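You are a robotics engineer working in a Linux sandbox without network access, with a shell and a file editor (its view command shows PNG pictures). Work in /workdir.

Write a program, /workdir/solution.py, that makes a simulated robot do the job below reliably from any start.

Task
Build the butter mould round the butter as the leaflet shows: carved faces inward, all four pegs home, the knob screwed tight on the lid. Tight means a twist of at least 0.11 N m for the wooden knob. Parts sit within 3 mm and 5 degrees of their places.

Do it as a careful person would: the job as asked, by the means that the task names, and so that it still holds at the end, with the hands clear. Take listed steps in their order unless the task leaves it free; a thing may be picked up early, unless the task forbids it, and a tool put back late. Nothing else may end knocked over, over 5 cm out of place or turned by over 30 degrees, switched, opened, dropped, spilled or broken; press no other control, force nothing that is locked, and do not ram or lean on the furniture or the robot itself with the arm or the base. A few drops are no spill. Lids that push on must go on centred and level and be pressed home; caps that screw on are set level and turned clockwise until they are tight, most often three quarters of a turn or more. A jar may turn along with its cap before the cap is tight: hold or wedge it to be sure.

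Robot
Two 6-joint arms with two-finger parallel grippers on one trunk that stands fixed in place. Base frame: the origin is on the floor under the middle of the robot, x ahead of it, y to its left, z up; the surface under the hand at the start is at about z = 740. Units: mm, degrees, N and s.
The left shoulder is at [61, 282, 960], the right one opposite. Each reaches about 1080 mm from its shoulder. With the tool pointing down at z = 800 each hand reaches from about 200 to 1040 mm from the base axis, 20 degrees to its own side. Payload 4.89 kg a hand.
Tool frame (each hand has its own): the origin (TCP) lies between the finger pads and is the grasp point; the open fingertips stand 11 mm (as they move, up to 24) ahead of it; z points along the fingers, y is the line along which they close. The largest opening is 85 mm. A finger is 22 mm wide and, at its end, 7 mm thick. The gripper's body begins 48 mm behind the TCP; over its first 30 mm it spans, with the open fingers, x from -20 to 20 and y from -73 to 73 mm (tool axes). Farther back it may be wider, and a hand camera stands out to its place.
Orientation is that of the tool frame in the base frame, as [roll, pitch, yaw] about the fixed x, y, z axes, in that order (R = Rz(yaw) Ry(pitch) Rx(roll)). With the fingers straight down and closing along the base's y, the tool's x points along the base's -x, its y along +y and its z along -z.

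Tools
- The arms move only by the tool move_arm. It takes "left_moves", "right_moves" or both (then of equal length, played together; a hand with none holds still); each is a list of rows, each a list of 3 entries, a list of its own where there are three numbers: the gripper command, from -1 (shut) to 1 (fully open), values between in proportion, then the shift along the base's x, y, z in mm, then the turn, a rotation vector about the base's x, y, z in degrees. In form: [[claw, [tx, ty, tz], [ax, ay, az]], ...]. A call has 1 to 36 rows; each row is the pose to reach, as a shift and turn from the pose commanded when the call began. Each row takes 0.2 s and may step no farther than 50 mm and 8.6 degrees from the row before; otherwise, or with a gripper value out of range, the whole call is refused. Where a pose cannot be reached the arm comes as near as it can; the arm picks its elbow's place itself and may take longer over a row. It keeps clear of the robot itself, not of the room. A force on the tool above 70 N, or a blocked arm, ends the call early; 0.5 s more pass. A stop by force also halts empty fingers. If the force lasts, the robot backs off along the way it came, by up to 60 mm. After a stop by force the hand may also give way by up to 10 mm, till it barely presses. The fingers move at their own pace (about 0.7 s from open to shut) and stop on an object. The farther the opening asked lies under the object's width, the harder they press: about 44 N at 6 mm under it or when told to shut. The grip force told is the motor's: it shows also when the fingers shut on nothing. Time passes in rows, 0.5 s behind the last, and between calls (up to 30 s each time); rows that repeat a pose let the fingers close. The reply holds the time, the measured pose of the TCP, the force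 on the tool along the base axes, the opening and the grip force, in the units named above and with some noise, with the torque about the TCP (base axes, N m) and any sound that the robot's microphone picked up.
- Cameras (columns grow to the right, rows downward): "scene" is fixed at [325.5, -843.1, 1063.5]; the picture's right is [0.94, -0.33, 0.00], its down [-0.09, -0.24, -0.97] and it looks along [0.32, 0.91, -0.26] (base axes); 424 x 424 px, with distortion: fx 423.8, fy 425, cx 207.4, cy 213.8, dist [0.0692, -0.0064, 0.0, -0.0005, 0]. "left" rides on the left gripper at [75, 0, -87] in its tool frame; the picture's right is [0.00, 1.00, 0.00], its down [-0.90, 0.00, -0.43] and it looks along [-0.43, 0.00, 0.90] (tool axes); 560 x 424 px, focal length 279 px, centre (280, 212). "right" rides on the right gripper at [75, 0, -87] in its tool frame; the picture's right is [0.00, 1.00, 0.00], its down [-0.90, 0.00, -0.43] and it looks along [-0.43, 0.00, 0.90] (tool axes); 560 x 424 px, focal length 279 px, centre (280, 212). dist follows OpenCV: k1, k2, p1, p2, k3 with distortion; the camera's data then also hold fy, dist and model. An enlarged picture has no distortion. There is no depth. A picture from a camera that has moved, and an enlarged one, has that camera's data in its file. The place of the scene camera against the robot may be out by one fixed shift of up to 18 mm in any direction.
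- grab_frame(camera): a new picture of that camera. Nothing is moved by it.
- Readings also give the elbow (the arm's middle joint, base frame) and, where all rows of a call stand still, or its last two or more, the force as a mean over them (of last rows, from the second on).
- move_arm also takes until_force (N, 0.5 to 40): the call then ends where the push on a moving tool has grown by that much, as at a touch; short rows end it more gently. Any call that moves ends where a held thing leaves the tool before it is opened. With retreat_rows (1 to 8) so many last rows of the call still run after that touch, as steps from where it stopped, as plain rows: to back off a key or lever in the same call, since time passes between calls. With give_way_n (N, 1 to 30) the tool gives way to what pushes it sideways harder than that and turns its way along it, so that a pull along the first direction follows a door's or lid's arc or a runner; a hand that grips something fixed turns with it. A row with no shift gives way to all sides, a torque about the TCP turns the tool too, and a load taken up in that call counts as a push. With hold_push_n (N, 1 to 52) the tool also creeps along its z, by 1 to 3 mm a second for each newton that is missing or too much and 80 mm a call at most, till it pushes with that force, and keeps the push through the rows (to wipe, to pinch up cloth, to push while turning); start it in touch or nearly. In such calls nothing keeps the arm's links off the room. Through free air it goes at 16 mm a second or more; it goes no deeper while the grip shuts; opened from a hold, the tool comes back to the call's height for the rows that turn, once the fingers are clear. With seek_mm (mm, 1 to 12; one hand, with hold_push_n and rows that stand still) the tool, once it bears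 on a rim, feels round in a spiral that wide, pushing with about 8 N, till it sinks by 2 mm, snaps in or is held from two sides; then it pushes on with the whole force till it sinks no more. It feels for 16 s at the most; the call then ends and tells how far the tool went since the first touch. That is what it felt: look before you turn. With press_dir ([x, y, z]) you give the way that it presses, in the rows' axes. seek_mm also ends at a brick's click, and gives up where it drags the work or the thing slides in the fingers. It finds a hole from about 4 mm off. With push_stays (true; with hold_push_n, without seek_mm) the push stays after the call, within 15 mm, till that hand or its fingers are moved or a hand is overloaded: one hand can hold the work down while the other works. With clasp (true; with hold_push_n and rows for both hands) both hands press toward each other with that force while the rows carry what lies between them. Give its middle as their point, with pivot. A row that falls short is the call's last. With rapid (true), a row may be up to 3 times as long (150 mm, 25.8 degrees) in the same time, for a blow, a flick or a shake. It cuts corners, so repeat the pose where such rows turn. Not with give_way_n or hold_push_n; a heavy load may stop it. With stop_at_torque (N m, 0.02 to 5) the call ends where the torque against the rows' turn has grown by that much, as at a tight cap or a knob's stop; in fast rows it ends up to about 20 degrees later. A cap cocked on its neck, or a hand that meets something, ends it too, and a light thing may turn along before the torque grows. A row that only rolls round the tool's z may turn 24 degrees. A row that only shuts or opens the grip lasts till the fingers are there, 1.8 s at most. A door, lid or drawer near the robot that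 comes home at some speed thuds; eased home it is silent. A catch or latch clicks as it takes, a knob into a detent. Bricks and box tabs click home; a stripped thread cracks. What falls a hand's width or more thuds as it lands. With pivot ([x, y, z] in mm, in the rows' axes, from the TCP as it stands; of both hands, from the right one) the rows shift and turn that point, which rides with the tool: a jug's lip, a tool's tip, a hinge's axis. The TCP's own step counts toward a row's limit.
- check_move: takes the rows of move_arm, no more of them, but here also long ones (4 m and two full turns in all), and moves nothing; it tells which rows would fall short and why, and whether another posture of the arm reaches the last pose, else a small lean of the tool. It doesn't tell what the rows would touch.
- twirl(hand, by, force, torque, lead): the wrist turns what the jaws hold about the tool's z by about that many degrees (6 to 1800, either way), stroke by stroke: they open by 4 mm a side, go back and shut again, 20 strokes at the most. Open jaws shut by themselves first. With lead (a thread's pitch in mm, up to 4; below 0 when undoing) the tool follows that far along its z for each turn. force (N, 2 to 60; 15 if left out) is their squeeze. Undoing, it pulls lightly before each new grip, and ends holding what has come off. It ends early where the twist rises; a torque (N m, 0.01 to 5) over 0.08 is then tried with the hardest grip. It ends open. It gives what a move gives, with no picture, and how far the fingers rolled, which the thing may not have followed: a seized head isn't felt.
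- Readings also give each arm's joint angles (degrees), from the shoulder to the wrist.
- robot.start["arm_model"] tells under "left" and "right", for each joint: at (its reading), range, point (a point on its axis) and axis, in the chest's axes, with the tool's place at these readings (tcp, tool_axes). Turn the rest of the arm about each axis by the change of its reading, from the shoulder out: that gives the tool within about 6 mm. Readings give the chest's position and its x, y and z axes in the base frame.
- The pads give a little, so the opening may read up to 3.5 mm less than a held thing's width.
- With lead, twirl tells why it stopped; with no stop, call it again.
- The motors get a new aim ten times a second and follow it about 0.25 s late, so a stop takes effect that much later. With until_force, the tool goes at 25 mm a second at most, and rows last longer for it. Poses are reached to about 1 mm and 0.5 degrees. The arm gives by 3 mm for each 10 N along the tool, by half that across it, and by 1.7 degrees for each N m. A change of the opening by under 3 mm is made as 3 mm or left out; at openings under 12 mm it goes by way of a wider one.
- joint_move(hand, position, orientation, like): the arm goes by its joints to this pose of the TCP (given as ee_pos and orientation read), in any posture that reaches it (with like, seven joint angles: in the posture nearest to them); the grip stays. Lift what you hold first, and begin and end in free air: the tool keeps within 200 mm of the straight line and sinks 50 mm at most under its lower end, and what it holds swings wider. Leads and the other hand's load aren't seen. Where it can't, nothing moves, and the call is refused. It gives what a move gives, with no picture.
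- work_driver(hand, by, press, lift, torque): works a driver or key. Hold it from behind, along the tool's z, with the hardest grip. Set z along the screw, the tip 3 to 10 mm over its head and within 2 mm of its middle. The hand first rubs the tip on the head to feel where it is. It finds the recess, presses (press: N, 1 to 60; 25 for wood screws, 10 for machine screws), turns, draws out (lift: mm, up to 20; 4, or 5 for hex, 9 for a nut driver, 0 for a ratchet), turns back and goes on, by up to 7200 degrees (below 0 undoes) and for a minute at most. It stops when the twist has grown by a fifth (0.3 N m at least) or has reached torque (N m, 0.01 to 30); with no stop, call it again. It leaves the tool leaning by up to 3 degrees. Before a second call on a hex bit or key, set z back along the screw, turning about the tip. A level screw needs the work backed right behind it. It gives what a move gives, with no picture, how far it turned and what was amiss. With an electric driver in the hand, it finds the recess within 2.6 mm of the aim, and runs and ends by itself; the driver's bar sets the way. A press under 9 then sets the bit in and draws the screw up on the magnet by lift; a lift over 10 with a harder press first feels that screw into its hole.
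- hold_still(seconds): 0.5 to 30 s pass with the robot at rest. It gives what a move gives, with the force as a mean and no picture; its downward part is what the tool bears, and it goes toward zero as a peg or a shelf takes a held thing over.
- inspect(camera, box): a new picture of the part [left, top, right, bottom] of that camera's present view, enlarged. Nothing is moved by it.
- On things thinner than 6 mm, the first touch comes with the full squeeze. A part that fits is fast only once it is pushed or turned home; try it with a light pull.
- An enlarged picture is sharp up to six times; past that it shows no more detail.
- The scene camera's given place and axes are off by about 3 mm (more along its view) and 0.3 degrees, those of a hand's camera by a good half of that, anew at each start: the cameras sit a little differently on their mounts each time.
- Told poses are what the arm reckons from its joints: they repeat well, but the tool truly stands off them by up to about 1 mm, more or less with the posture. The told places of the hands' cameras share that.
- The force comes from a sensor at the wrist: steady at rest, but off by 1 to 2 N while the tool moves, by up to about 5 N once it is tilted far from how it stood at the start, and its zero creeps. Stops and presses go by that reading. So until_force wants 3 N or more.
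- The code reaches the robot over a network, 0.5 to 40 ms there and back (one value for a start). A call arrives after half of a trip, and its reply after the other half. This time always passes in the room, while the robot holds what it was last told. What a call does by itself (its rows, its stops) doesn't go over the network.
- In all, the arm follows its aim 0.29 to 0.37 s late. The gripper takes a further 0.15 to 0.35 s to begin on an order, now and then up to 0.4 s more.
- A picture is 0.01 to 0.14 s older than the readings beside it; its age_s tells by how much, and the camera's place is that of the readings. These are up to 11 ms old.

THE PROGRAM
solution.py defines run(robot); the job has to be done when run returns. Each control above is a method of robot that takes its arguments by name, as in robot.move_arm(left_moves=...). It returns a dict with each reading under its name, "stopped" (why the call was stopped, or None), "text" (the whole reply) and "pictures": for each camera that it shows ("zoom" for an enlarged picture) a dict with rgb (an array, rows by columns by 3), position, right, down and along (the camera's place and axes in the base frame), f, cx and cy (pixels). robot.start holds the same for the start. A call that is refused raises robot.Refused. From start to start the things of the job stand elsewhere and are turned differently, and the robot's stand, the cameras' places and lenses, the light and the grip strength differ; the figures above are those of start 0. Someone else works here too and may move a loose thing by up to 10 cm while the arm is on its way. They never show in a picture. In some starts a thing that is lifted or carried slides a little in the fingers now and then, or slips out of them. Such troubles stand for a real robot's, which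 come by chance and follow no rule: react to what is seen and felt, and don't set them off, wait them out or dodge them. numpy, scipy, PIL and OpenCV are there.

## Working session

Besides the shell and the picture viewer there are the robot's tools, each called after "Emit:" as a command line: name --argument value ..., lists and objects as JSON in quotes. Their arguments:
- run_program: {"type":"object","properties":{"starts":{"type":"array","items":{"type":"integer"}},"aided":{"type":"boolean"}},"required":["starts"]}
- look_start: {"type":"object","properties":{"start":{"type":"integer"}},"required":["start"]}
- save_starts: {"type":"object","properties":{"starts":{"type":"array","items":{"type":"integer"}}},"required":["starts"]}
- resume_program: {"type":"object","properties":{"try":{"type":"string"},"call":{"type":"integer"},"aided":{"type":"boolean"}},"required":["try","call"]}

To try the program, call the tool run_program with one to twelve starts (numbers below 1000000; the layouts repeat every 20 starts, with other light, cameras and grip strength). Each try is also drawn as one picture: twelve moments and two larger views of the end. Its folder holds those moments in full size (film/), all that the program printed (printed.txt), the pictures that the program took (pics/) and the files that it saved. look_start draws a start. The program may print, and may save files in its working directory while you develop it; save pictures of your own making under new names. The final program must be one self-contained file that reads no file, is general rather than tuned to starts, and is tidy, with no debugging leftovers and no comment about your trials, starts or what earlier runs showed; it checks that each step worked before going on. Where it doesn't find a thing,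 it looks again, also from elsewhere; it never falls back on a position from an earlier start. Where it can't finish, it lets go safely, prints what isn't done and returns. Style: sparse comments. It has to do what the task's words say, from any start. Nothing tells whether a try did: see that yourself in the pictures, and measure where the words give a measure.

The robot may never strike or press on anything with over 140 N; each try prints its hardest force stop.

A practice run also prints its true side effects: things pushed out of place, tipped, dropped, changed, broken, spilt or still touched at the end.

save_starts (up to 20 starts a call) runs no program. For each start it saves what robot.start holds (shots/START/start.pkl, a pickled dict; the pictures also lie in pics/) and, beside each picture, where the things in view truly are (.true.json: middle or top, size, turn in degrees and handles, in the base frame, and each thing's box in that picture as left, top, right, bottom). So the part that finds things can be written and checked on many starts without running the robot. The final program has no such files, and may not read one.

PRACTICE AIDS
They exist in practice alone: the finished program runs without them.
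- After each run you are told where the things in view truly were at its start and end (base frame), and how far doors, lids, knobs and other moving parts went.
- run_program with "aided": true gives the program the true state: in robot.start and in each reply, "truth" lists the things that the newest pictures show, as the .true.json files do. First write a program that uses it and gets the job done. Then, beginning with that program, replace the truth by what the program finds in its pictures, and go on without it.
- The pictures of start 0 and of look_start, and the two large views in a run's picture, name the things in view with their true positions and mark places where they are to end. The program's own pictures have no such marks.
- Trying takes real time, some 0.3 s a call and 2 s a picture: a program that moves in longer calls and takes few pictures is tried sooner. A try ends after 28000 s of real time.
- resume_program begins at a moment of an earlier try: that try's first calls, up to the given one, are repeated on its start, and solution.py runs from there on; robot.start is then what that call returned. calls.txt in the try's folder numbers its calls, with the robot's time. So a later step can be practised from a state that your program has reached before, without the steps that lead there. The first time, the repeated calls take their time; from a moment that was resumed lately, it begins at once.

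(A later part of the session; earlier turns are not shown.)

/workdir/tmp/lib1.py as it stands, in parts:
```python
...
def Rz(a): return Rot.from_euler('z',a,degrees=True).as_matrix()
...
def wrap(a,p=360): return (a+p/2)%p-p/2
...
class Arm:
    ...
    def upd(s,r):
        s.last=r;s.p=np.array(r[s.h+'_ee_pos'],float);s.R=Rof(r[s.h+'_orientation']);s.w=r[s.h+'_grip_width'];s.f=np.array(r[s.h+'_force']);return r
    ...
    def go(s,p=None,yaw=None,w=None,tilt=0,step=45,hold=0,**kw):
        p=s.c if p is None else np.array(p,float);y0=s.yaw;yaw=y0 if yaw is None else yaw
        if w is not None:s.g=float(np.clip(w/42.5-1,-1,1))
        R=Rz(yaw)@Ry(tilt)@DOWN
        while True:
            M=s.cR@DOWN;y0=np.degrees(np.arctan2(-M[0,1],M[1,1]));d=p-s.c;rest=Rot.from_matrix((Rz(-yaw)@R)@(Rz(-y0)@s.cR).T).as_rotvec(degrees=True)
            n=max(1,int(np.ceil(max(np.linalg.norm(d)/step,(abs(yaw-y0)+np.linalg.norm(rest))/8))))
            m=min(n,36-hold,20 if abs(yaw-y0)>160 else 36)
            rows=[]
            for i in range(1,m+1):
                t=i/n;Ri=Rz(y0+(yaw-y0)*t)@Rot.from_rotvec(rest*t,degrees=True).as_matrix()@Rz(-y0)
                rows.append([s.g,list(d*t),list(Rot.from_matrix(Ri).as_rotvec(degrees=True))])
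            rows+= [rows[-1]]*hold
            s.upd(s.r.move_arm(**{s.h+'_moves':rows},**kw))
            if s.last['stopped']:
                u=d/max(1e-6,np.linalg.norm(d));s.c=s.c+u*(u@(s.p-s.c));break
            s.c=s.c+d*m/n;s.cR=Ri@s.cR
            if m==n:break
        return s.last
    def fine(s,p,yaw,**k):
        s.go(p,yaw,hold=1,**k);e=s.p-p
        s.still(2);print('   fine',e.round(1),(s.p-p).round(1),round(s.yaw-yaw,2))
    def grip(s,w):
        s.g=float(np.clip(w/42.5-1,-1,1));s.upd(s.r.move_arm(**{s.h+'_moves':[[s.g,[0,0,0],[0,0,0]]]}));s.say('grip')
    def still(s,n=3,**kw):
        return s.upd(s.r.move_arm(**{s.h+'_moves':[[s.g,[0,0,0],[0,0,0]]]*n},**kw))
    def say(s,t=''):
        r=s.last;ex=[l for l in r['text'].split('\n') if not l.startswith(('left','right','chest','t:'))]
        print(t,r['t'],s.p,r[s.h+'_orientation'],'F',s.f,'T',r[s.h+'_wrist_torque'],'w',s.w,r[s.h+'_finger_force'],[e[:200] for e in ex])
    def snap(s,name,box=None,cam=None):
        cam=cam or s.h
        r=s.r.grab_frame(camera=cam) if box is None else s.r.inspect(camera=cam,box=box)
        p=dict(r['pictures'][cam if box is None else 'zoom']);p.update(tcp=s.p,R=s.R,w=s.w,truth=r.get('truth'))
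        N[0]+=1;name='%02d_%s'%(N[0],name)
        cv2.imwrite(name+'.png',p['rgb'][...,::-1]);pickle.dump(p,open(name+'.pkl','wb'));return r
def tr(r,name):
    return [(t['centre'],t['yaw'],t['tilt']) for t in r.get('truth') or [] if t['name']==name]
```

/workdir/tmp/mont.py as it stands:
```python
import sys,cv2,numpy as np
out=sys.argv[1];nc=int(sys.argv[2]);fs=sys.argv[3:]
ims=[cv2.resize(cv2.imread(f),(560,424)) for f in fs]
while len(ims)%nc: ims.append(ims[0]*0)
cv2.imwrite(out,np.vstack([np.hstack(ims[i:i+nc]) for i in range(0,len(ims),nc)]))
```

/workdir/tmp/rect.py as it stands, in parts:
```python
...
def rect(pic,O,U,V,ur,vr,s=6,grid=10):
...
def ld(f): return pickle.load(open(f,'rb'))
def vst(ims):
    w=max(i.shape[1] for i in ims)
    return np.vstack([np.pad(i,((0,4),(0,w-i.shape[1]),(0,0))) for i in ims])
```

View /workdir/tmp/a.png

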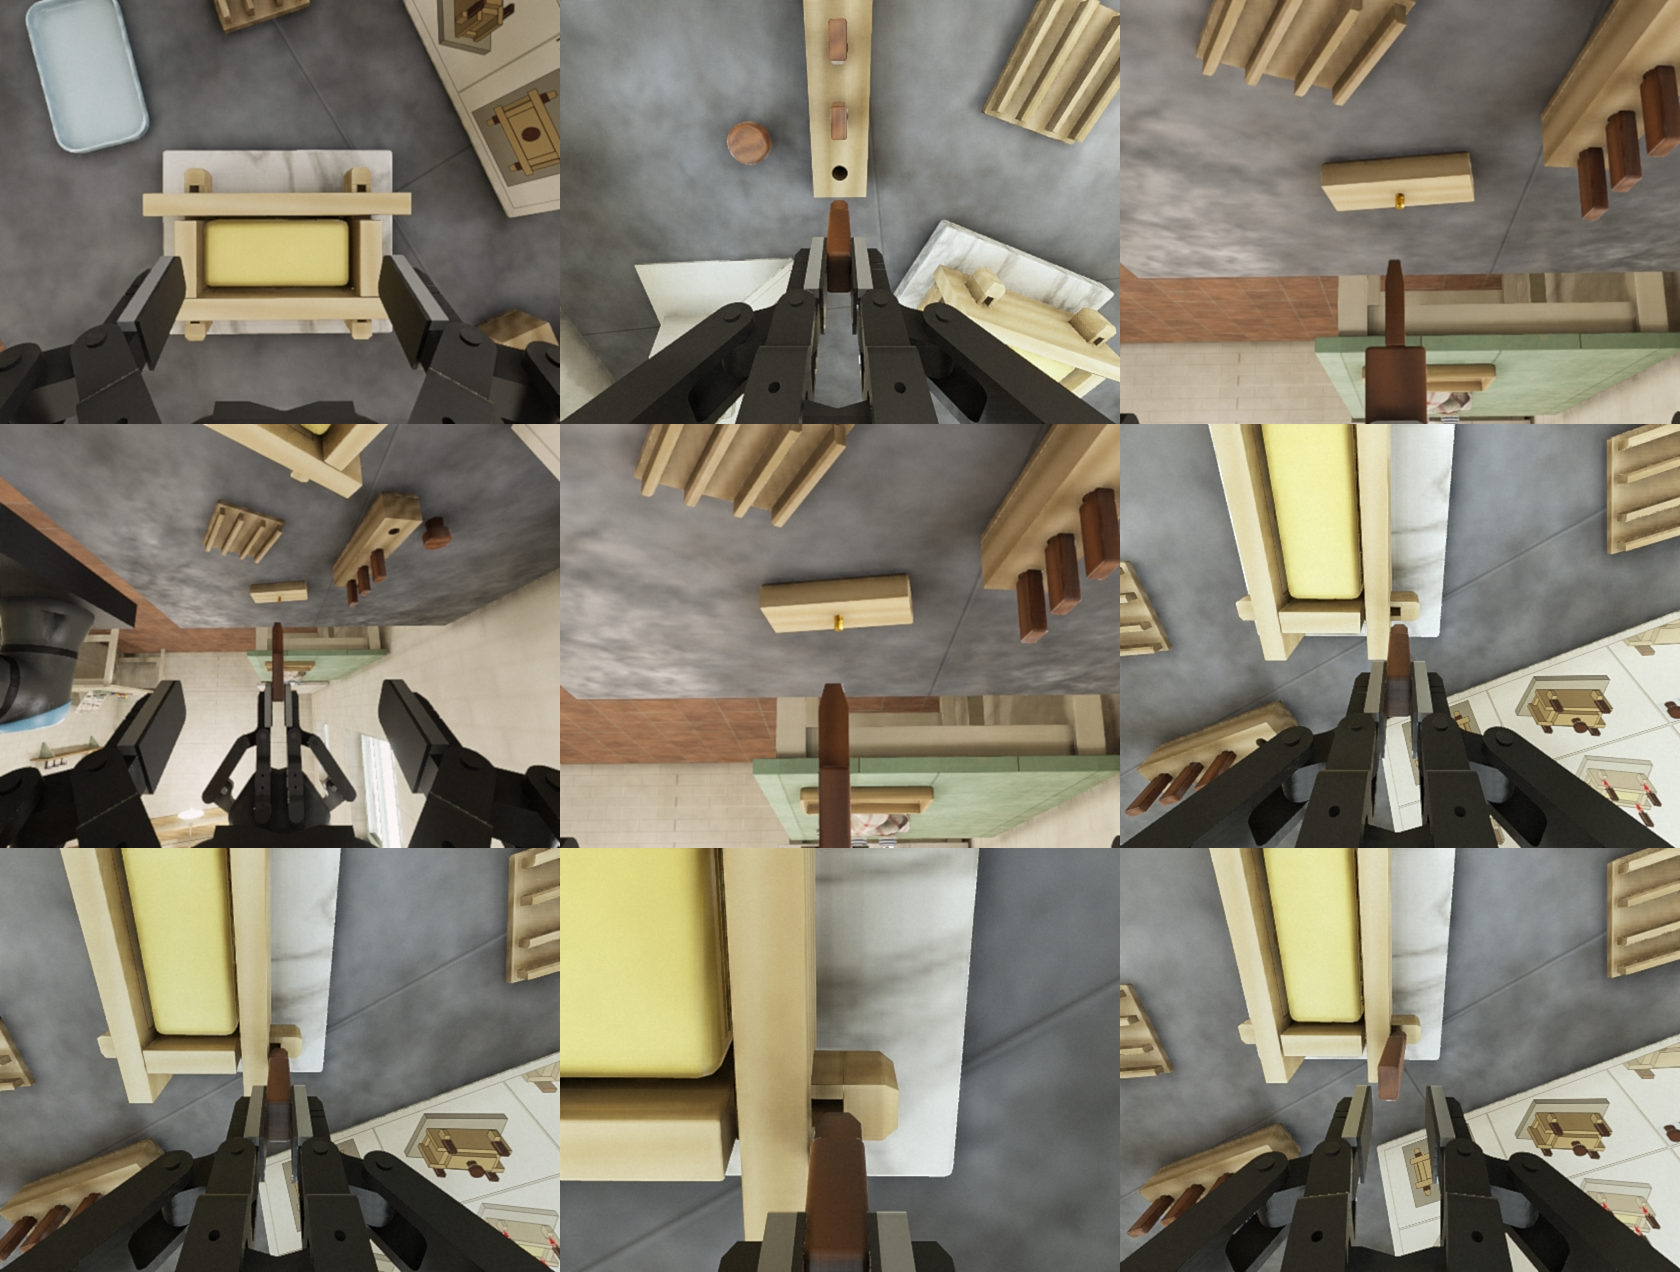

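```bash
cd /workdir; python3 - <<'E'
s=open('tmp/lib1.py').read()
s=s.replace("            if m==n:break","""            if not kw and np.linalg.norm(s.c-s.p)>2: print('resync',s.p-s.c);s.c=s.p.copy();continue
            if m==n:break""")
open('tmp/lib1.py','w').write(s)
E
cat tmp/lib1.py > solution.py; cat >> solution.py <<'E'
B=np.array([517,21,0.]);BY=-31
def bp(x,y,z): return B+Rz(BY)@[x,y,z]
def loc(r,name): return [((Rz(-BY)@(np.array(c)-B)).round(1).tolist(),y,t) for c,y,t in tr(r,name)]
def run(robot):
    L=Arm(robot,'left');R=Arm(robot,'right')
    for sy in (1,-1,1):
        yaw=wrap(BY-90*sy) # camera outward
        L.go(bp(0,sy*85,930),yaw,w=45);L.go(bp(0,sy*85,789),yaw,tilt=-15,step=25,until_force=8);L.say('down')
        L.go(bp(0,sy*50,789),yaw,tilt=-15,step=4,until_force=8);L.say('pushed');print(Rz(-BY)@(L.p-B))
        L.go(bp(0,sy*80,789),yaw,tilt=-15);L.go(bp(0,sy*60,930),yaw);L.go(bp(0,0,930),yaw,tilt=25,w=85);r=L.snap('side_done');print(loc(r,'carved side'),loc(r,'end board'),loc(r,'cold butter'))
    L.go([450,450,1050],0)
    pegs=[[669.4,-195],[663,-242.6],[656.5,-290.2],[650,-337.8]]
    for c,(sx,sy) in zip(pegs,[(1,1),(-1,1),(1,-1),(-1,-1)]):
        gy=82;yaw=BY
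        R.go([*c,930],gy,w=35);R.fine([*c,870],gy);R.snap('peg_pre')
        R.go([*c,832],gy,step=20,hold=1);R.grip(0)
        R.go([*c,930],gy,step=20);R.say('lift');R.snap('peg_held',[200,150,360,350])
        R.go(bp(68*sx,50.6*sy,940),yaw);R.fine(bp(68*sx,50.6*sy,930),yaw);R.snap('peg_hover')
        R.fine(bp(68*sx,50.6*sy,905),yaw);R.snap('peg_hover2');R.snap('peg_hover2z',[200,150,360,350])
        R.go(bp(68*sx,50.6*sy,858),yaw,step=5,until_force=10);R.say('in');R.still();R.say('still')
        R.still(5,hold_push_n=15);R.say('pushed');R.still(5,hold_push_n=30);R.say('pushed')
        R.grip(25);R.go(bp(68*sx,50.6*sy,940),yaw);print(loc(R.snap('peg_done'),'locking peg'))
    c=[523,-446]
    R.go([*c,900],9,w=80);R.fine([*c,820],9);R.snap('lid_pre')
    R.go([*c,762-9+20.2],9,step=15,until_force=8);R.say('down');R.grip(0)
    R.go([*c,930],9);R.say('lift');R.snap('lid_held')
    R.go(bp(0,0,930),BY);R.fine(bp(0,0,895),BY);R.snap('lid_hover');R.fine(bp(0,0,876),BY);R.snap('lid_hover2')
    R.go(bp(0,0,855),BY,step=4,until_force=6);R.say('in');R.grip(64);R.go(bp(0,0,930),BY);print(loc(R.snap('lid_done'),'mould lid'))
    c=[745,-230]
    R.go([*c,930],-8,w=60);R.fine([*c,830],-8);R.snap('knob_pre')
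    R.go([*c,780],-8,step=15,until_force=8);R.say('down');R.grip(0)
    R.go([*c,930],-8);R.say('lift');R.snap('knob_held')
    R.go(bp(0,0,940),BY);R.snap('knob_hover');R.fine(bp(0,0,910),BY);R.snap('knob_hover2')
    R.go(bp(0,0,885),BY,step=3,until_force=5);R.say('on');print(loc(R.snap('knob_on'),'wooden knob'))
E
```

```text
(no output)
```

Emit:
resume_program --try "006_start1" --call 113 --aided true

```text
start 1: the program ran to its end; ended at 344 s after 154 calls; force stops 0; side effects: bm knob is still touched; picture: runs/008_start1/film.png
truly, at the start (base frame, mm): marble bed middle [517.0, 21.0, 756.0], turned -31.0 degrees; end board middle [442.0, -235.0, 785.0], turned -26.0 degrees; carved side middle [622.0, 318.0, 785.0], turned -103.0 degrees; end board middle [493.0, -259.0, 785.0], turned -26.0 degrees; carved side middle [676.0, 305.0, 785.0], turned -103.0 degrees; locking peg middle [669.0, -195.0, 785.0], turned -98.0 degrees; locking peg middle [663.0, -243.0, 785.0], turned -98.0 degrees; locking peg middle [657.0, -290.0, 785.0], turned -98.0 degrees; locking peg middle [650.0, -338.0, 785.0], turned -98.0 degrees; cold butter middle [440.0, 276.0, 771.0], turned -107.0 degrees; mould lid middle [523.0, -446.0, 757.0], turned 9.0 degrees; wooden knob middle [745.0, -230.0, 759.0], turned 72.0 degrees; peg block middle [660.0, -266.0, 760.0], turned -98.0 degrees; short draining stand middle [467.0, -247.0, 750.0], turned -116.0 degrees; long draining stand middle [649.0, 311.0, 750.0], turned -103.0 degrees; leaflet middle [855.0, 113.0, 873.0], turned -95.0 degrees
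truly, at the end (base frame, mm): marble bed middle [517.0, 21.0, 756.0], turned -31.0 degrees; end board middle [575.0, -13.0, 800.0], turned -31.0 degrees; carved side middle [536.0, 53.0, 800.0], turned -31.0 degrees; end board middle [459.0, 57.0, 800.0], turned -31.0 degrees; carved side middle [498.0, -10.0, 800.0], turned 149.0 degrees; locking peg middle [601.0, 30.0, 819.0], turned 149.0 degrees; locking peg middle [485.0, 100.0, 819.0], turned 149.0 degrees; locking peg middle [550.0, -57.0, 819.0], turned 149.0 degrees; locking peg middle [432.0, 13.0, 820.0], turned 149.0 degrees; cold butter middle [516.0, 22.0, 800.0], turned 149.0 degrees; mould lid middle [517.0, 22.0, 844.0], turned -31.0 degrees; wooden knob middle [517.0, 22.0, 876.0], turned 49.0 degrees; blue dish middle [440.0, 276.0, 746.0], turned -107.0 degrees; short draining stand middle [467.0, -247.0, 750.0], turned -116.0 degrees; peg block middle [660.0, -266.0, 760.0], turned -98.0 degrees; leaflet middle [855.0, 113.0, 873.0], turned -95.0 degrees
] [-0.6  0.5  0.4] 0.2
in 296.7 [432.6  13.2 866.4] [-179.9, 0.1, 149.2] F [0.8 0.  0.8] T [0.06, 0.06, -0.02] w 11.1 21.1 ["stopped in row 10 (right hand): the force on the tool changed by as much as was asked; the commanded pose now lies on the row's line, as far along as the tool got"]
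still 297.9 [432.5  13.1 866.4] [-179.8, 0.1, 149.2] F [0.8 0.  0.2] T [0.02, 0.12, -0.02] w 11.1 20.6 []
pushed 299.5 [432.8  12.9 866. ] [-179.9, 0.1, 149.2] F [-1.9 -2.6 14.1] T [-0.01, 0.15, -0.02] w 11.1 21.2 []
pushed 301.1 [433.6  13.4 861.7] [180.0, 0.2, 149.2] F [-3.2 -6.3 29.4] T [0.02, 0.18, 0.0] w 11.1 21.5 []
grip 303.1 [433.6  13.4 862. ] [-179.8, 0.1, 149.2] F [ 0.6 -0.1 -0.2] T [0.04, 0.09, 0.0] w 25.1 0.1 []
resync [ -0.35169696   0.05007632 -16.8       ]
[([67.4, 51.0, 819.0], 149.0, 0), ([-68.1, 51.2, 819.0], 149.0, 0), ([68.5, -49.9, 819.0], 149.0, 0), ([-68.7, -50.6, 819.0], 149.0, 0)]
   fine [ 0.2  0.8 -0.2] [ 0.1  0.8 -0.1] -0.0
down 312.6 [ 523.5 -445.7  773.4] [-179.9, 0.1, -171.0] F [0.7 0.  0.5] T [0.02, 0.1, -0.01] w 80.7 0.1 []
grip 314.4 [ 523.5 -445.7  773.5] [-179.8, 0.2, -171.0] F [ 1.3 -0.8  2.6] T [0.07, 0.14, -0.02] w 54.0 20.5 []
lift 315.8 [ 522.4 -445.6  930.3] [-179.9, 0.1, -171.0] F [ 0.7 -0.9 -1.9] T [0.14, 0.09, -0.03] w 54.0 21.5 []
   fine [-0.2  0.2 -0.4] [-0.2  0.2 -0.4] 0.2
   fine [-0.4  0.  -0.6] [-0.3  0.1 -0.5] 0.2
in 325.1 [517.2  21.4 858.4] [179.9, 0.1, 149.2] F [ 0.9 -0.2  0.7] T [0.05, 0.11, -0.01] w 54.0 21.1 ["stopped in row 6 (right hand): the force on the tool changed by as much as was asked; the commanded pose now lies on the row's line, as far along as the tool got"]
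grip 326.4 [517.   21.4 857.5] [179.9, 0.1, 149.2] F [ 0.1 -0.7  0.3] T [0.12, 0.0, -0.01] w 64.5 0.1 []
[([0.0, 0.0, 844.0], -31.0, 0)]
   fine [ 0.4 -0.2 -1.2] [ 0.4 -0.2 -1.1] 0.0
down 334.7 [ 745.7 -229.7  779.5] [-179.9, -0.2, 172.0] F [ 0.1 -0.7  0.7] T [0.13, -0.01, 0.0] w 60.5 0.1 []
grip 336.7 [ 744.9 -230.2  779.4] [-179.9, -0.2, 172.0] F [ 0.2 -0.3 -0.1] T [0.07, 0.03, -0.02] w 35.1 20.8 []
lift 338.1 [ 744.8 -229.7  928.9] [180.0, 0.0, 172.0] F [ 0.3 -0.1 -0.7] T [0.03, 0.03, 0.0] w 35.1 20.6 []
   fine [-0.1  0.5 -0.9] [ 0.   0.5 -0.8] -0.0
on 344.4 [517.   21.7 896.3] [-179.9, 0.0, 149.0] F [ 0.7 -0.7  0.9] T [0.09, 0.1, 0.0] w 35.1 20.6 ["stopped in row 7 (right hand): the force on the tool changed by as much as was asked; the commanded pose now lies on the row's line, as far along as the tool got"]
[([-0.5, 0.9, 876.0], 49.0, 0)]
```

```bash
cd /workdir/runs/008_start1; cut -c1-190 printed.txt | head -36 | sed 's/\["stopped.*/STOP/'; ls *png | tail -12; tail -3 calls.txt;  python3 ../../tmp/mont.py ../../tmp/a.png 3 03*png 09*png *lid_pre.png *lid_hover2.png *lid_done.png *knob_pre.png *knob_hover*.png *knob_on.png
```

```text
down 142.9 [560.8  93.6 789.5] [179.5, 14.6, 58.9] F [ 0.3 -0.9 -0.1] T [0.14, 0.03, -0.03] w 44.8 0.0 []
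pushed 145.2 [548.   71.8 789.5] [179.5, 14.2, 58.7] F [1.4 0.7 0.2] T [0.12, 0.04, -0.07] w 44.8 0.1 STOP
[4.08252116e-01 5.95102792e+01 7.89500000e+02]
[([-0.5, 35.8, 800.0], -31.0, 0), ([0.5, -47.5, 800.0], 148.0, 0)] [([67.4, -1.5, 800.0], -31.0, 0), ([-68.1, -1.2, 800.0], -31.0, 0)] [([-2.2, -0.2, 800.0], 149.0, 0)]
down 161.5 [473.3 -52.3 789.2] [179.7, 14.5, -120.9] F [ 0.1 -1.2  0.8] T [0.14, 0.04, 0.04] w 44.8 0.1 []
pushed 163.9 [486.7 -30.2 789.7] [179.7, 14.1, -121.2] F [-0.7 -2.4 -1.2] T [0.14, 0.07, 0.02] w 44.8 0.0 STOP
[ 3.97780224e-01 -5.94926195e+01  7.89700000e+02]
[([-1.1, 36.7, 800.0], -31.0, 0), ([0.0, -35.0, 800.0], 149.0, 0)] [([67.7, -0.1, 800.0], -31.0, 0), ([-68.3, 1.0, 800.0], -31.0, 0)] [([-2.2, -0.2, 800.0], 149.0, 0)]
down 180.2 [561.3  93.9 789.3] [179.4, 14.8, 58.7] F [ 0.2 -0.6  1. ] T [0.11, -0.01, -0.01] w 44.8 0.1 []
pushed 182.6 [548.2  71.6 789.3] [179.4, 14.3, 58.6] F [1.1 0.8 0. ] T [0.12, 0.03, -0.03] w 44.8 0.2 STOP
[6.82693191e-01 5.94418534e+01 7.89300000e+02]
[([-0.5, 35.8, 800.0], -31.0, 0), ([-0.3, -36.4, 800.0], 149.0, 0)] [([67.7, -0.1, 800.0], -31.0, 0), ([-68.6, -0.4, 800.0], -31.0, 0)] [([-2.2, -0.2, 800.0], 149.0, 0)]
   fine [-0.7 -0.1  0.2] [-0.7 -0.1  0.3] -0.3
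grip 198.3 [ 669.4 -194.8  832. ] [180.0, -0.2, -97.8] F [ 0.  -0.2  0.7] T [0.04, -0.02, -0.03] w 11.1 20.5 []
lift 199.9 [ 669.1 -194.8  930.5] [180.0, -0.2, -97.8] F [ 0.5 -0.7 -0.7] T [0.12, 0.05, -0.04] w 11.1 21.2 []
   fine [-0.7  0.2  0.2] [-0.6  0.2  0.2] 0.1
   fine [-0.7  0.1  0.1] [-0.7  0.1  0.1] 0.1
in 210.4 [601.1  29.8 865.6] [179.8, 0.0, 149.1] F [ 0.2 -0.7  1.6] T [0.12, 0.05, -0.02] w 11.1 21.3 STOP
still 211.6 [601.1  29.8 865.6] [179.8, 0.0, 149.1] F [ 0.3 -0.8  1.1] T [0.06, 0.07, -0.02] w 11.1 21.6 []
pushed 213.2 [601.7  30.6 865. ] [179.7, -0.1, 149.1] F [-0.5  0.8 14. ] T [0.06, 0.17, -0.07] w 11.1 21.2 []
pushed 214.9 [602.4  30.3 861.7] [179.8, 0.2, 149.1] F [ 0.4 -1.  30. ] T [-0.23, 0.39, -0.03] w 11.1 20.4 []
grip 216.9 [602.3  29.6 862.1] [179.9, 0.3, 149.1] F [ 0.8  0.1 -0.1] T [-0.01, 0.11, -0.01] w 25.1 0.1 []
resync [ -0.24830304   0.24992368 -19.2       ]
[([67.9, 50.1, 819.0], 149.0, 0), ([261.1, -151.1, 785.0], -98.0, 0), ([280.2, -194.5, 785.0], -98.0, 0), ([298.9, -239.2, 785.0], -98.0, 0)]
   fine [ 0.1 -0.4 -0.1] [ 0.1 -0.3  0.1] 0.0
grip 227.2 [ 663.2 -242.6  832.3] [-180.0, -0.2, -98.0] F [ 0.4 -0.1  0. ] T [0.04, 0.07, -0.01] w 11.1 20.6 []
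lift 228.9 [ 662.8 -242.9  930.9] [-180.0, -0.2, -98.0] F [ 0.8 -0.2 -0.7] T [0.04, 0.07, -0.02] w 11.1 20.5 []
   fine [-0.1  0.   0.8] [-0.1 -0.1  0.8] 0.1
   fine [ 0.1 -0.1  0.7] [ 0.1 -0.1  0.7] 0.1
in 239.4 [485.5  99.7 866.2] [179.9, -0.1, 149.1] F [0.4 0.3 2.5] T [0.12, 0.07, -0.01] w 11.1 20.5 STOP
still 240.6 [485.5  99.5 866.2] [179.9, -0.1, 149.1] F [0.2 0.2 1.8] T [0.12, 0.05, 0.0] w 11.1 21.1 []
pushed 242.2 [486.  100.2 865.7] [179.8, -0.1, 149.1] F [-0.3  1.5 14.7] T [0.06, 0.16, -0.04] w 11.1 20.2 []
pushed 243.8 [486.1 100.5 861.8] [179.9, 0.2, 149.1] F [-1.8 -0.3 29.4] T [-0.13, 0.2, -0.02] w 11.1 21.0 []
grip 245.9 [485.9  99.9 862.3] [179.9, 0.2, 149.1] F [ 0.5 -0.6 -0.2] T [0.09, 0.06, -0.04] w 25.1 0.0 []
resync [ -0.07355014  -0.29525451 -17.7       ]
[([67.4, 51.0, 819.0], 149.0, 0), ([-67.6, 50.4, 819.0], 149.0, 0), ([280.2, -194.5, 785.0], -98.0, 0), ([298.9, -239.2, 785.0], -98.0, 0)]
27_peg_done.png
28_lid_pre.png
29_lid_held.png
30_lid_hover.png
31_lid_hover2.png
32_lid_done.png
33_knob_pre.png
34_knob_held.png
35_knob_hover.png
36_knob_hover2.png
37_knob_on.png
film.png
265 342.4 s grab_frame
266 344.4 s move_arm
267 344.4 s grab_frame
```

View /workdir/tmp/a.png

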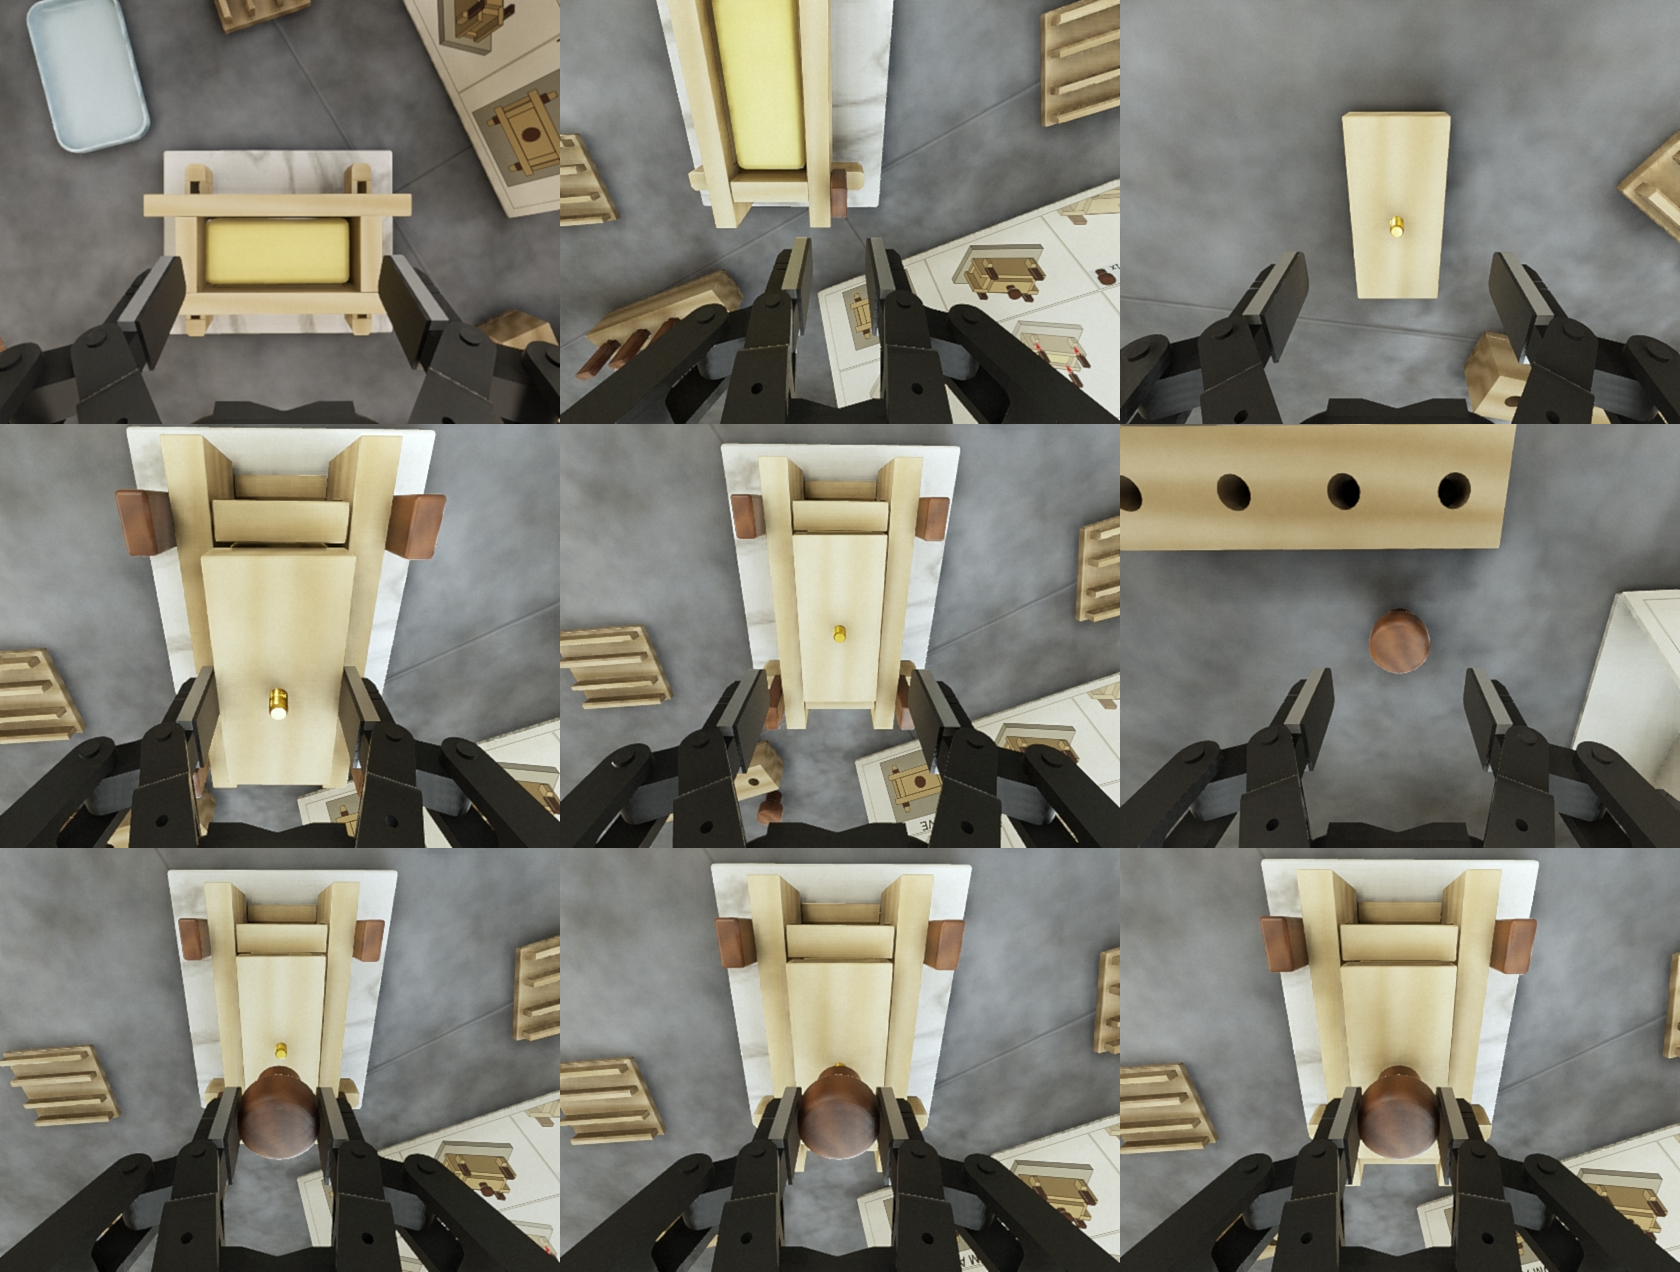

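```bash
cd /workdir; cat tmp/lib1.py > solution.py; cat >> solution.py <<'E'
B=np.array([517,21,0.]);BY=-31
def bp(x,y,z): return B+Rz(BY)@[x,y,z]
def loc(r,name): return [((Rz(-BY)@(np.array(c)-B)).round(1).tolist(),y,t) for c,y,t in tr(r,name)]
def run(robot):
    L=Arm(robot,'left');R=Arm(robot,'right')
    for i in range(6):
        r=R.upd(robot.twirl(hand='right',by=360,force=15,torque=0.16,lead=2.5));R.say('tw');print(r['text'].split('chest axes')[-1],[k for k in r])
        r=R.snap('k');print(loc(r,'wooden knob'),loc(r,'mould lid'))
E
sed -i 's/e\[:200\]/e[:600]/' solution.py
```

```text
(no output)
```

Emit:
resume_program --try "008_start1" --call 266 --aided true

```text
start 1: the program ran to its end; ended at 537 s after 12 calls; force stops 0; side effects: none; picture: runs/009_start1/film.png
truly, at the start (base frame, mm): marble bed middle [517.0, 21.0, 756.0], turned -31.0 degrees; end board middle [442.0, -235.0, 785.0], turned -26.0 degrees; carved side middle [622.0, 318.0, 785.0], turned -103.0 degrees; end board middle [493.0, -259.0, 785.0], turned -26.0 degrees; carved side middle [676.0, 305.0, 785.0], turned -103.0 degrees; locking peg middle [669.0, -195.0, 785.0], turned -98.0 degrees; locking peg middle [663.0, -243.0, 785.0], turned -98.0 degrees; locking peg middle [657.0, -290.0, 785.0], turned -98.0 degrees; locking peg middle [650.0, -338.0, 785.0], turned -98.0 degrees; cold butter middle [440.0, 276.0, 771.0], turned -107.0 degrees; mould lid middle [523.0, -446.0, 757.0], turned 9.0 degrees; wooden knob middle [745.0, -230.0, 759.0], turned 72.0 degrees; peg block middle [660.0, -266.0, 760.0], turned -98.0 degrees; short draining stand middle [467.0, -247.0, 750.0], turned -116.0 degrees; long draining stand middle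 [649.0, 311.0, 750.0], turned -103.0 degrees; leaflet middle [855.0, 113.0, 873.0], turned -95.0 degrees
truly, at the end (base frame, mm): marble bed middle [517.0, 21.0, 756.0], turned -31.0 degrees; end board middle [575.0, -14.0, 800.0], turned -32.0 degrees; carved side middle [537.0, 52.0, 800.0], turned -32.0 degrees; end board middle [459.0, 58.0, 800.0], turned -32.0 degrees; carved side middle [497.0, -10.0, 800.0], turned 148.0 degrees; locking peg middle [601.0, 29.0, 819.0], turned 148.0 degrees; locking peg middle [487.0, 100.0, 819.0], turned 148.0 degrees; locking peg middle [547.0, -57.0, 820.0], turned 148.0 degrees; locking peg middle [432.0, 15.0, 819.0], turned 148.0 degrees; cold butter middle [515.0, 22.0, 800.0], turned 149.0 degrees; mould lid middle [517.0, 22.0, 844.0], turned -30.0 degrees; wooden knob middle [517.0, 22.0, 869.0], turned 50.0 degrees; blue dish middle [440.0, 276.0, 746.0], turned -107.0 degrees; short draining stand middle [467.0, -247.0, 750.0], turned -116.0 degrees; peg block middle [660.0, -266.0, 760.0], turned -98.0 degrees; leaflet middle [855.0, 113.0, 873.0], turned -95.0 degrees
es', 'right_elbow', 'chest position', 'chest axes', 'fingers rolled', 'strokes', 'truth', 'pictures']
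[([0.0, 0.0, 872.0], 49.0, 0)] [([0.0, 0.0, 844.0], -33.0, 0)]
tw 467.2 [519.1  21.3 893.6] [-178.9, 0.5, 149.3] F [ 0.2 -0.3 -0.9] T [0.07, 0.02, -0.01] w 52.4 0.1 ['fingers rolled: 360.0', 'strokes: 4']
: [[1.0, 0.0, 0.0], [0.0, 1.0, 0.0], [0.0, 0.0, 1.0]]
fingers rolled: 360.0
strokes: 4 ['stopped', 'text', 't', 'left_ee_pos', 'left_orientation', 'left_force', 'left_mean force', 'left_wrist_torque', 'left_grip_width', 'left_finger_force', 'left_joint angles', 'left_elbow', 'right_ee_pos', 'right_orientation', 'right_force', 'right_mean force', 'right_wrist_torque', 'right_grip_width', 'right_finger_force', 'right_joint angles', 'right_elbow', 'chest position', 'chest axes', 'fingers rolled', 'strokes', 'truth', 'pictures']
[([0.3, 1.4, 871.0], 49.0, 0)] [([0.3, 1.4, 844.0], -32.0, 0)]
tw 497.7 [519.   22.5 892.4] [-178.3, 0.3, 148.9] F [ 0.5  0.1 -0.3] T [-0.01, 0.07, -0.01] w 52.4 0.1 ['fingers rolled: 360.0', 'strokes: 4']
: [[1.0, 0.0, 0.0], [0.0, 1.0, 0.0], [0.0, 0.0, 1.0]]
fingers rolled: 360.0
strokes: 4 ['stopped', 'text', 't', 'left_ee_pos', 'left_orientation', 'left_force', 'left_mean force', 'left_wrist_torque', 'left_grip_width', 'left_finger_force', 'left_joint angles', 'left_elbow', 'right_ee_pos', 'right_orientation', 'right_force', 'right_mean force', 'right_wrist_torque', 'right_grip_width', 'right_finger_force', 'right_joint angles', 'right_elbow', 'chest position', 'chest axes', 'fingers rolled', 'strokes', 'truth', 'pictures']
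[([0.3, 1.4, 870.0], 47.0, 0)] [([0.3, 1.4, 844.0], -32.0, 0)]
tw 536.9 [517.7  22.4 891.9] [-178.7, -1.9, -151.4] F [ 0.5  0.1 -0.3] T [0.0, 0.08, 0.0] w 52.4 0.1 ['fingers rolled: 319.0', 'strokes: 5', 'stopped: the twist at the wrist rose to the torque asked for']
: [[1.0, 0.0, 0.0], [0.0, 1.0, 0.0], [0.0, 0.0, 1.0]]
fingers rolled: 319.0
strokes: 5
stopped: the twist at the wrist rose to the torque asked for ['stopped', 'text', 't', 'left_ee_pos', 'left_orientation', 'left_force', 'left_mean force', 'left_wrist_torque', 'left_grip_width', 'left_finger_force', 'left_joint angles', 'left_elbow', 'right_ee_pos', 'right_orientation', 'right_force', 'right_mean force', 'right_wrist_torque', 'right_grip_width', 'right_finger_force', 'right_joint angles', 'right_elbow', 'chest position', 'chest axes', 'fingers rolled', 'strokes', 'truth', 'pictures']
[([-0.5, 0.9, 869.0], 50.0, 0)] [([-0.5, 0.9, 844.0], -30.0, 0)]
```

```bash
cd /workdir; grep -v "^: \[" runs/009_start1/printed.txt | cut -c1-700
```

```text
tw 374.2 [516.9  21.5 896.1] [-179.8, 0.0, 149.0] F [0.3 0.  0. ] T [0.01, 0.04, -0.03] w 52.1 0.0 ['fingers rolled: 360.0', 'strokes: 4']
fingers rolled: 360.0
strokes: 4 ['stopped', 'text', 't', 'left_ee_pos', 'left_orientation', 'left_force', 'left_mean force', 'left_wrist_torque', 'left_grip_width', 'left_finger_force', 'left_joint angles', 'left_elbow', 'right_ee_pos', 'right_orientation', 'right_force', 'right_mean force', 'right_wrist_torque', 'right_grip_width', 'right_finger_force', 'right_joint angles', 'right_elbow', 'chest position', 'chest axes', 'fingers rolled', 'strokes', 'truth', 'pictures']
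[([-0.5, 0.9, 875.0], 49.0, 0)] [([-0.5, 0.9, 844.0], -33.0, 0)]
tw 405.0 [517.5  21.3 895.8] [-179.5, 0.4, 149.3] F [ 0.5 -0.1 -0.1] T [0.03, 0.07, -0.02] w 52.4 0.1 ['fingers rolled: 360.0', 'strokes: 4']
fingers rolled: 360.0
strokes: 4 ['stopped', 'text', 't', 'left_ee_pos', 'left_orientation', 'left_force', 'left_mean force', 'left_wrist_torque', 'left_grip_width', 'left_finger_force', 'left_joint angles', 'left_elbow', 'right_ee_pos', 'right_orientation', 'right_force', 'right_mean force', 'right_wrist_torque', 'right_grip_width', 'right_finger_force', 'right_joint angles', 'right_elbow', 'chest position', 'chest axes', 'fingers rolled', 'strokes', 'truth', 'pictures']
[([0.0, 0.0, 874.0], 50.0, 0)] [([0.0, 0.0, 844.0], -33.0, 0)]
tw 436.2 [518.   21.2 894.7] [-179.1, 0.1, 149.3] F [ 1.   0.1 -0.5] T [0.01, 0.12, -0.02] w 52.4 0.1 ['fingers rolled: 360.0', 'strokes: 4']
fingers rolled: 360.0
strokes: 4 ['stopped', 'text', 't', 'left_ee_pos', 'left_orientation', 'left_force', 'left_mean force', 'left_wrist_torque', 'left_grip_width', 'left_finger_force', 'left_joint angles', 'left_elbow', 'right_ee_pos', 'right_orientation', 'right_force', 'right_mean force', 'right_wrist_torque', 'right_grip_width', 'right_finger_force', 'right_joint angles', 'right_elbow', 'chest position', 'chest axes', 'fingers rolled', 'strokes', 'truth', 'pictures']
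[([0.0, 0.0, 872.0], 49.0, 0)] [([0.0, 0.0, 844.0], -33.0, 0)]
tw 467.2 [519.1  21.3 893.6] [-178.9, 0.5, 149.3] F [ 0.2 -0.3 -0.9] T [0.07, 0.02, -0.01] w 52.4 0.1 ['fingers rolled: 360.0', 'strokes: 4']
fingers rolled: 360.0
strokes: 4 ['stopped', 'text', 't', 'left_ee_pos', 'left_orientation', 'left_force', 'left_mean force', 'left_wrist_torque', 'left_grip_width', 'left_finger_force', 'left_joint angles', 'left_elbow', 'right_ee_pos', 'right_orientation', 'right_force', 'right_mean force', 'right_wrist_torque', 'right_grip_width', 'right_finger_force', 'right_joint angles', 'right_elbow', 'chest position', 'chest axes', 'fingers rolled', 'strokes', 'truth', 'pictures']
[([0.3, 1.4, 871.0], 49.0, 0)] [([0.3, 1.4, 844.0], -32.0, 0)]
tw 497.7 [519.   22.5 892.4] [-178.3, 0.3, 148.9] F [ 0.5  0.1 -0.3] T [-0.01, 0.07, -0.01] w 52.4 0.1 ['fingers rolled: 360.0', 'strokes: 4']
fingers rolled: 360.0
strokes: 4 ['stopped', 'text', 't', 'left_ee_pos', 'left_orientation', 'left_force', 'left_mean force', 'left_wrist_torque', 'left_grip_width', 'left_finger_force', 'left_joint angles', 'left_elbow', 'right_ee_pos', 'right_orientation', 'right_force', 'right_mean force', 'right_wrist_torque', 'right_grip_width', 'right_finger_force', 'right_joint angles', 'right_elbow', 'chest position', 'chest axes', 'fingers rolled', 'strokes', 'truth', 'pictures']
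[([0.3, 1.4, 870.0], 47.0, 0)] [([0.3, 1.4, 844.0], -32.0, 0)]
tw 536.9 [517.7  22.4 891.9] [-178.7, -1.9, -151.4] F [ 0.5  0.1 -0.3] T [0.0, 0.08, 0.0] w 52.4 0.1 ['fingers rolled: 319.0', 'strokes: 5', 'stopped: the twist at the wrist rose to the torque asked for']
fingers rolled: 319.0
strokes: 5
stopped: the twist at the wrist rose to the torque asked for ['stopped', 'text', 't', 'left_ee_pos', 'left_orientation', 'left_force', 'left_mean force', 'left_wrist_torque', 'left_grip_width', 'left_finger_force', 'left_joint angles', 'left_elbow', 'right_ee_pos', 'right_orientation', 'right_force', 'right_mean force', 'right_wrist_torque', 'right_grip_width', 'right_finger_force', 'right_joint angles', 'right_elbow', 'chest position', 'chest axes', 'fingers rolled', 'strokes', 'truth', 'pictures']
[([-0.5, 0.9, 869.0], 50.0, 0)] [([-0.5, 0.9, 844.0], -30.0, 0)]
```

```bash
cd /workdir; cat tmp/lib1.py > solution.py; cat >> solution.py <<'E'
def run(robot):
    L=Arm(robot,'left');R=Arm(robot,'right')
    L.go([520,120,1060],-90);L.go([520,60,1060],-90,tilt=-64,hold=2)
    def show(n,box):
        for yaw in (0,90):
            R.go([520,-150,1020],yaw,hold=2);r=L.snap(n,box);pickle.dump((r['pictures']['zoom'],R.p,R.R,R.w),open(f'{n}{yaw}.pkl','wb'))
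    c=[745,-230]
    R.go([*c,930],-8,w=60);R.go([*c,790],-8,hold=1);R.grip(0);R.go([*c,930],-8);show('knob',[230,140,330,230])
    R.go([*c,930],-8);R.go([*c,790],-8,hold=1);R.grip(50);R.go([*c,930],-8,w=35)
    c=[669.4,-195]
    R.go([*c,930],82,w=35);R.go([*c,832],82,hold=1);R.grip(0);R.go([*c,930],82);show('peg',[210,110,350,220])
    R.go([*c,930],82);R.go([*c,832],82,step=20,until_force=8);R.grip(35);R.go([*c,930],82)
    for w in (0,45,85):
        R.grip(w);show(f'grip{w}_',[130,150,430,400])
E
```

```text
(no output)
```

Emit:
run_program --starts '[1]' --aided true

```text
start 1: the program ran to its end; ended at 72 s after 41 calls; force stops 0; side effects: none; picture: runs/010_start1/film.png
truly, at the start (base frame, mm): marble bed middle [517.0, 21.0, 756.0], turned -31.0 degrees; end board middle [442.0, -235.0, 785.0], turned -26.0 degrees; carved side middle [622.0, 318.0, 785.0], turned -103.0 degrees; end board middle [493.0, -259.0, 785.0], turned -26.0 degrees; carved side middle [676.0, 305.0, 785.0], turned -103.0 degrees; locking peg middle [669.0, -195.0, 785.0], turned -98.0 degrees; locking peg middle [663.0, -243.0, 785.0], turned -98.0 degrees; locking peg middle [657.0, -290.0, 785.0], turned -98.0 degrees; locking peg middle [650.0, -338.0, 785.0], turned -98.0 degrees; cold butter middle [440.0, 276.0, 771.0], turned -107.0 degrees; mould lid middle [523.0, -446.0, 757.0], turned 9.0 degrees; wooden knob middle [745.0, -230.0, 759.0], turned 72.0 degrees; peg block middle [660.0, -266.0, 760.0], turned -98.0 degrees; short draining stand middle [467.0, -247.0, 750.0], turned -116.0 degrees; long draining stand middle [649.0, 311.0, 750.0], turned -103.0 degrees; leaflet middle [855.0, 113.0, 873.0], turned -95.0 degrees
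truly, at the end (base frame, mm): marble bed middle [517.0, 21.0, 756.0], turned -31.0 degrees; end board middle [442.0, -235.0, 785.0], turned -26.0 degrees; carved side middle [622.0, 318.0, 785.0], turned -103.0 degrees; end board middle [493.0, -259.0, 785.0], turned -26.0 degrees; carved side middle [676.0, 305.0, 785.0], turned -103.0 degrees; locking peg middle [670.0, -195.0, 785.0], turned -98.0 degrees; locking peg middle [663.0, -243.0, 785.0], turned -98.0 degrees; locking peg middle [657.0, -290.0, 785.0], turned -98.0 degrees; locking peg middle [650.0, -338.0, 785.0], turned -98.0 degrees; cold butter middle [440.0, 276.0, 771.0], turned -107.0 degrees; mould lid middle [523.0, -446.0, 757.0], turned 9.0 degrees; wooden knob middle [746.0, -230.0, 759.0], turned 72.0 degrees; short draining stand middle [467.0, -247.0, 750.0], turned -116.0 degrees; peg block middle [660.0, -266.0, 760.0], turned -98.0 degrees; blue dish middle [440.0, 276.0, 746.0], turned -107.0 degrees; leaflet middle [855.0, 113.0, 873.0], turned -95.0 degrees
grip 10.1 [ 744.9 -230.5  790.2] [179.9, 0.1, 171.8] F [ 0.1 -0.2  0. ] T [0.04, 0.02, -0.01] w 35.6 20.4 []
grip 23.4 [ 745.2 -230.2  790.3] [179.8, 0.0, 172.3] F [ 0.6  0.2 -0.1] T [0.01, 0.07, 0.0] w 50.5 0.0 []
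grip 30.7 [ 670. -195.  832.] [180.0, 0.3, -97.8] F [-0.1  0.  -0.1] T [0.04, -0.02, 0.0] w 11.1 20.4 []
grip 45.9 [ 669.9 -195.2  831.8] [-179.9, 0.3, -97.8] F [0.5 0.  0.2] T [0.02, 0.06, 0.01] w 35.1 0.0 []
grip 48.5 [ 670.  -195.   929.9] [179.8, 0.0, -97.8] F [ 0.2  0.  -0.5] T [0.0, 0.01, -0.02] w 0.0 15.8 []
grip 56.6 [ 520.3 -149.8 1019.4] [-179.9, 0.0, -90.1] F [ 0.3 -0.1 -0.4] T [0.02, 0.02, 0.01] w 45.6 0.1 []
grip 64.9 [ 520.1 -149.9 1019.4] [-179.9, 0.1, -89.8] F [ 0.3 -0.6  0. ] T [0.11, 0.03, -0.01] w 85.3 0.0 []
```

```bash
cd /workdir; cat > tmp/m2.py <<'E'
from rect import *
D='/workdir/runs/010_start1/'
ims=[]
def side(n,ur,vr,s):
    pic,p,R,w=ld(D+n+'.pkl');return rect(pic,p,[1,0,0],[0,0,1],ur,vr,s)
a=np.hstack([side('knob0',(-25,25),(-55,5),9),side('peg0',(-20,20),(-90,-30),9),side('peg90',(-20,20),(-90,-30),9)])
b=np.hstack([side('grip0_90',(-80,80),(-30,100),3),side('grip45_90',(-80,80),(-30,100),3),side('grip85_90',(-80,80),(-30,100),3)])
c=np.hstack([side('grip0_0',(-90,90),(-30,100),3),side('grip85_0',(-90,90),(-30,100),3)])
cv2.imwrite('a.png',vst([a,b,c]))
E
cd tmp; python3 m2.py; cd ..; cat tmp/lib1.py > solution.py; cat >> solution.py <<'E'
def run(robot):
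    R=Arm(robot,'right')
    R.go([517,21.5,891],-31,hold=1)
    for tq in (0.2,0.25,0.3,0.4):
        r=R.upd(robot.twirl(hand='right',by=180,force=15,torque=tq,lead=1.25));R.say('tw');
        r=R.snap('k');print(tr(r,'wooden knob'),tr(r,'mould lid'),tr(r,'marble bed'),tr(r,'carved side'))
E
```

```text
(no output)
```

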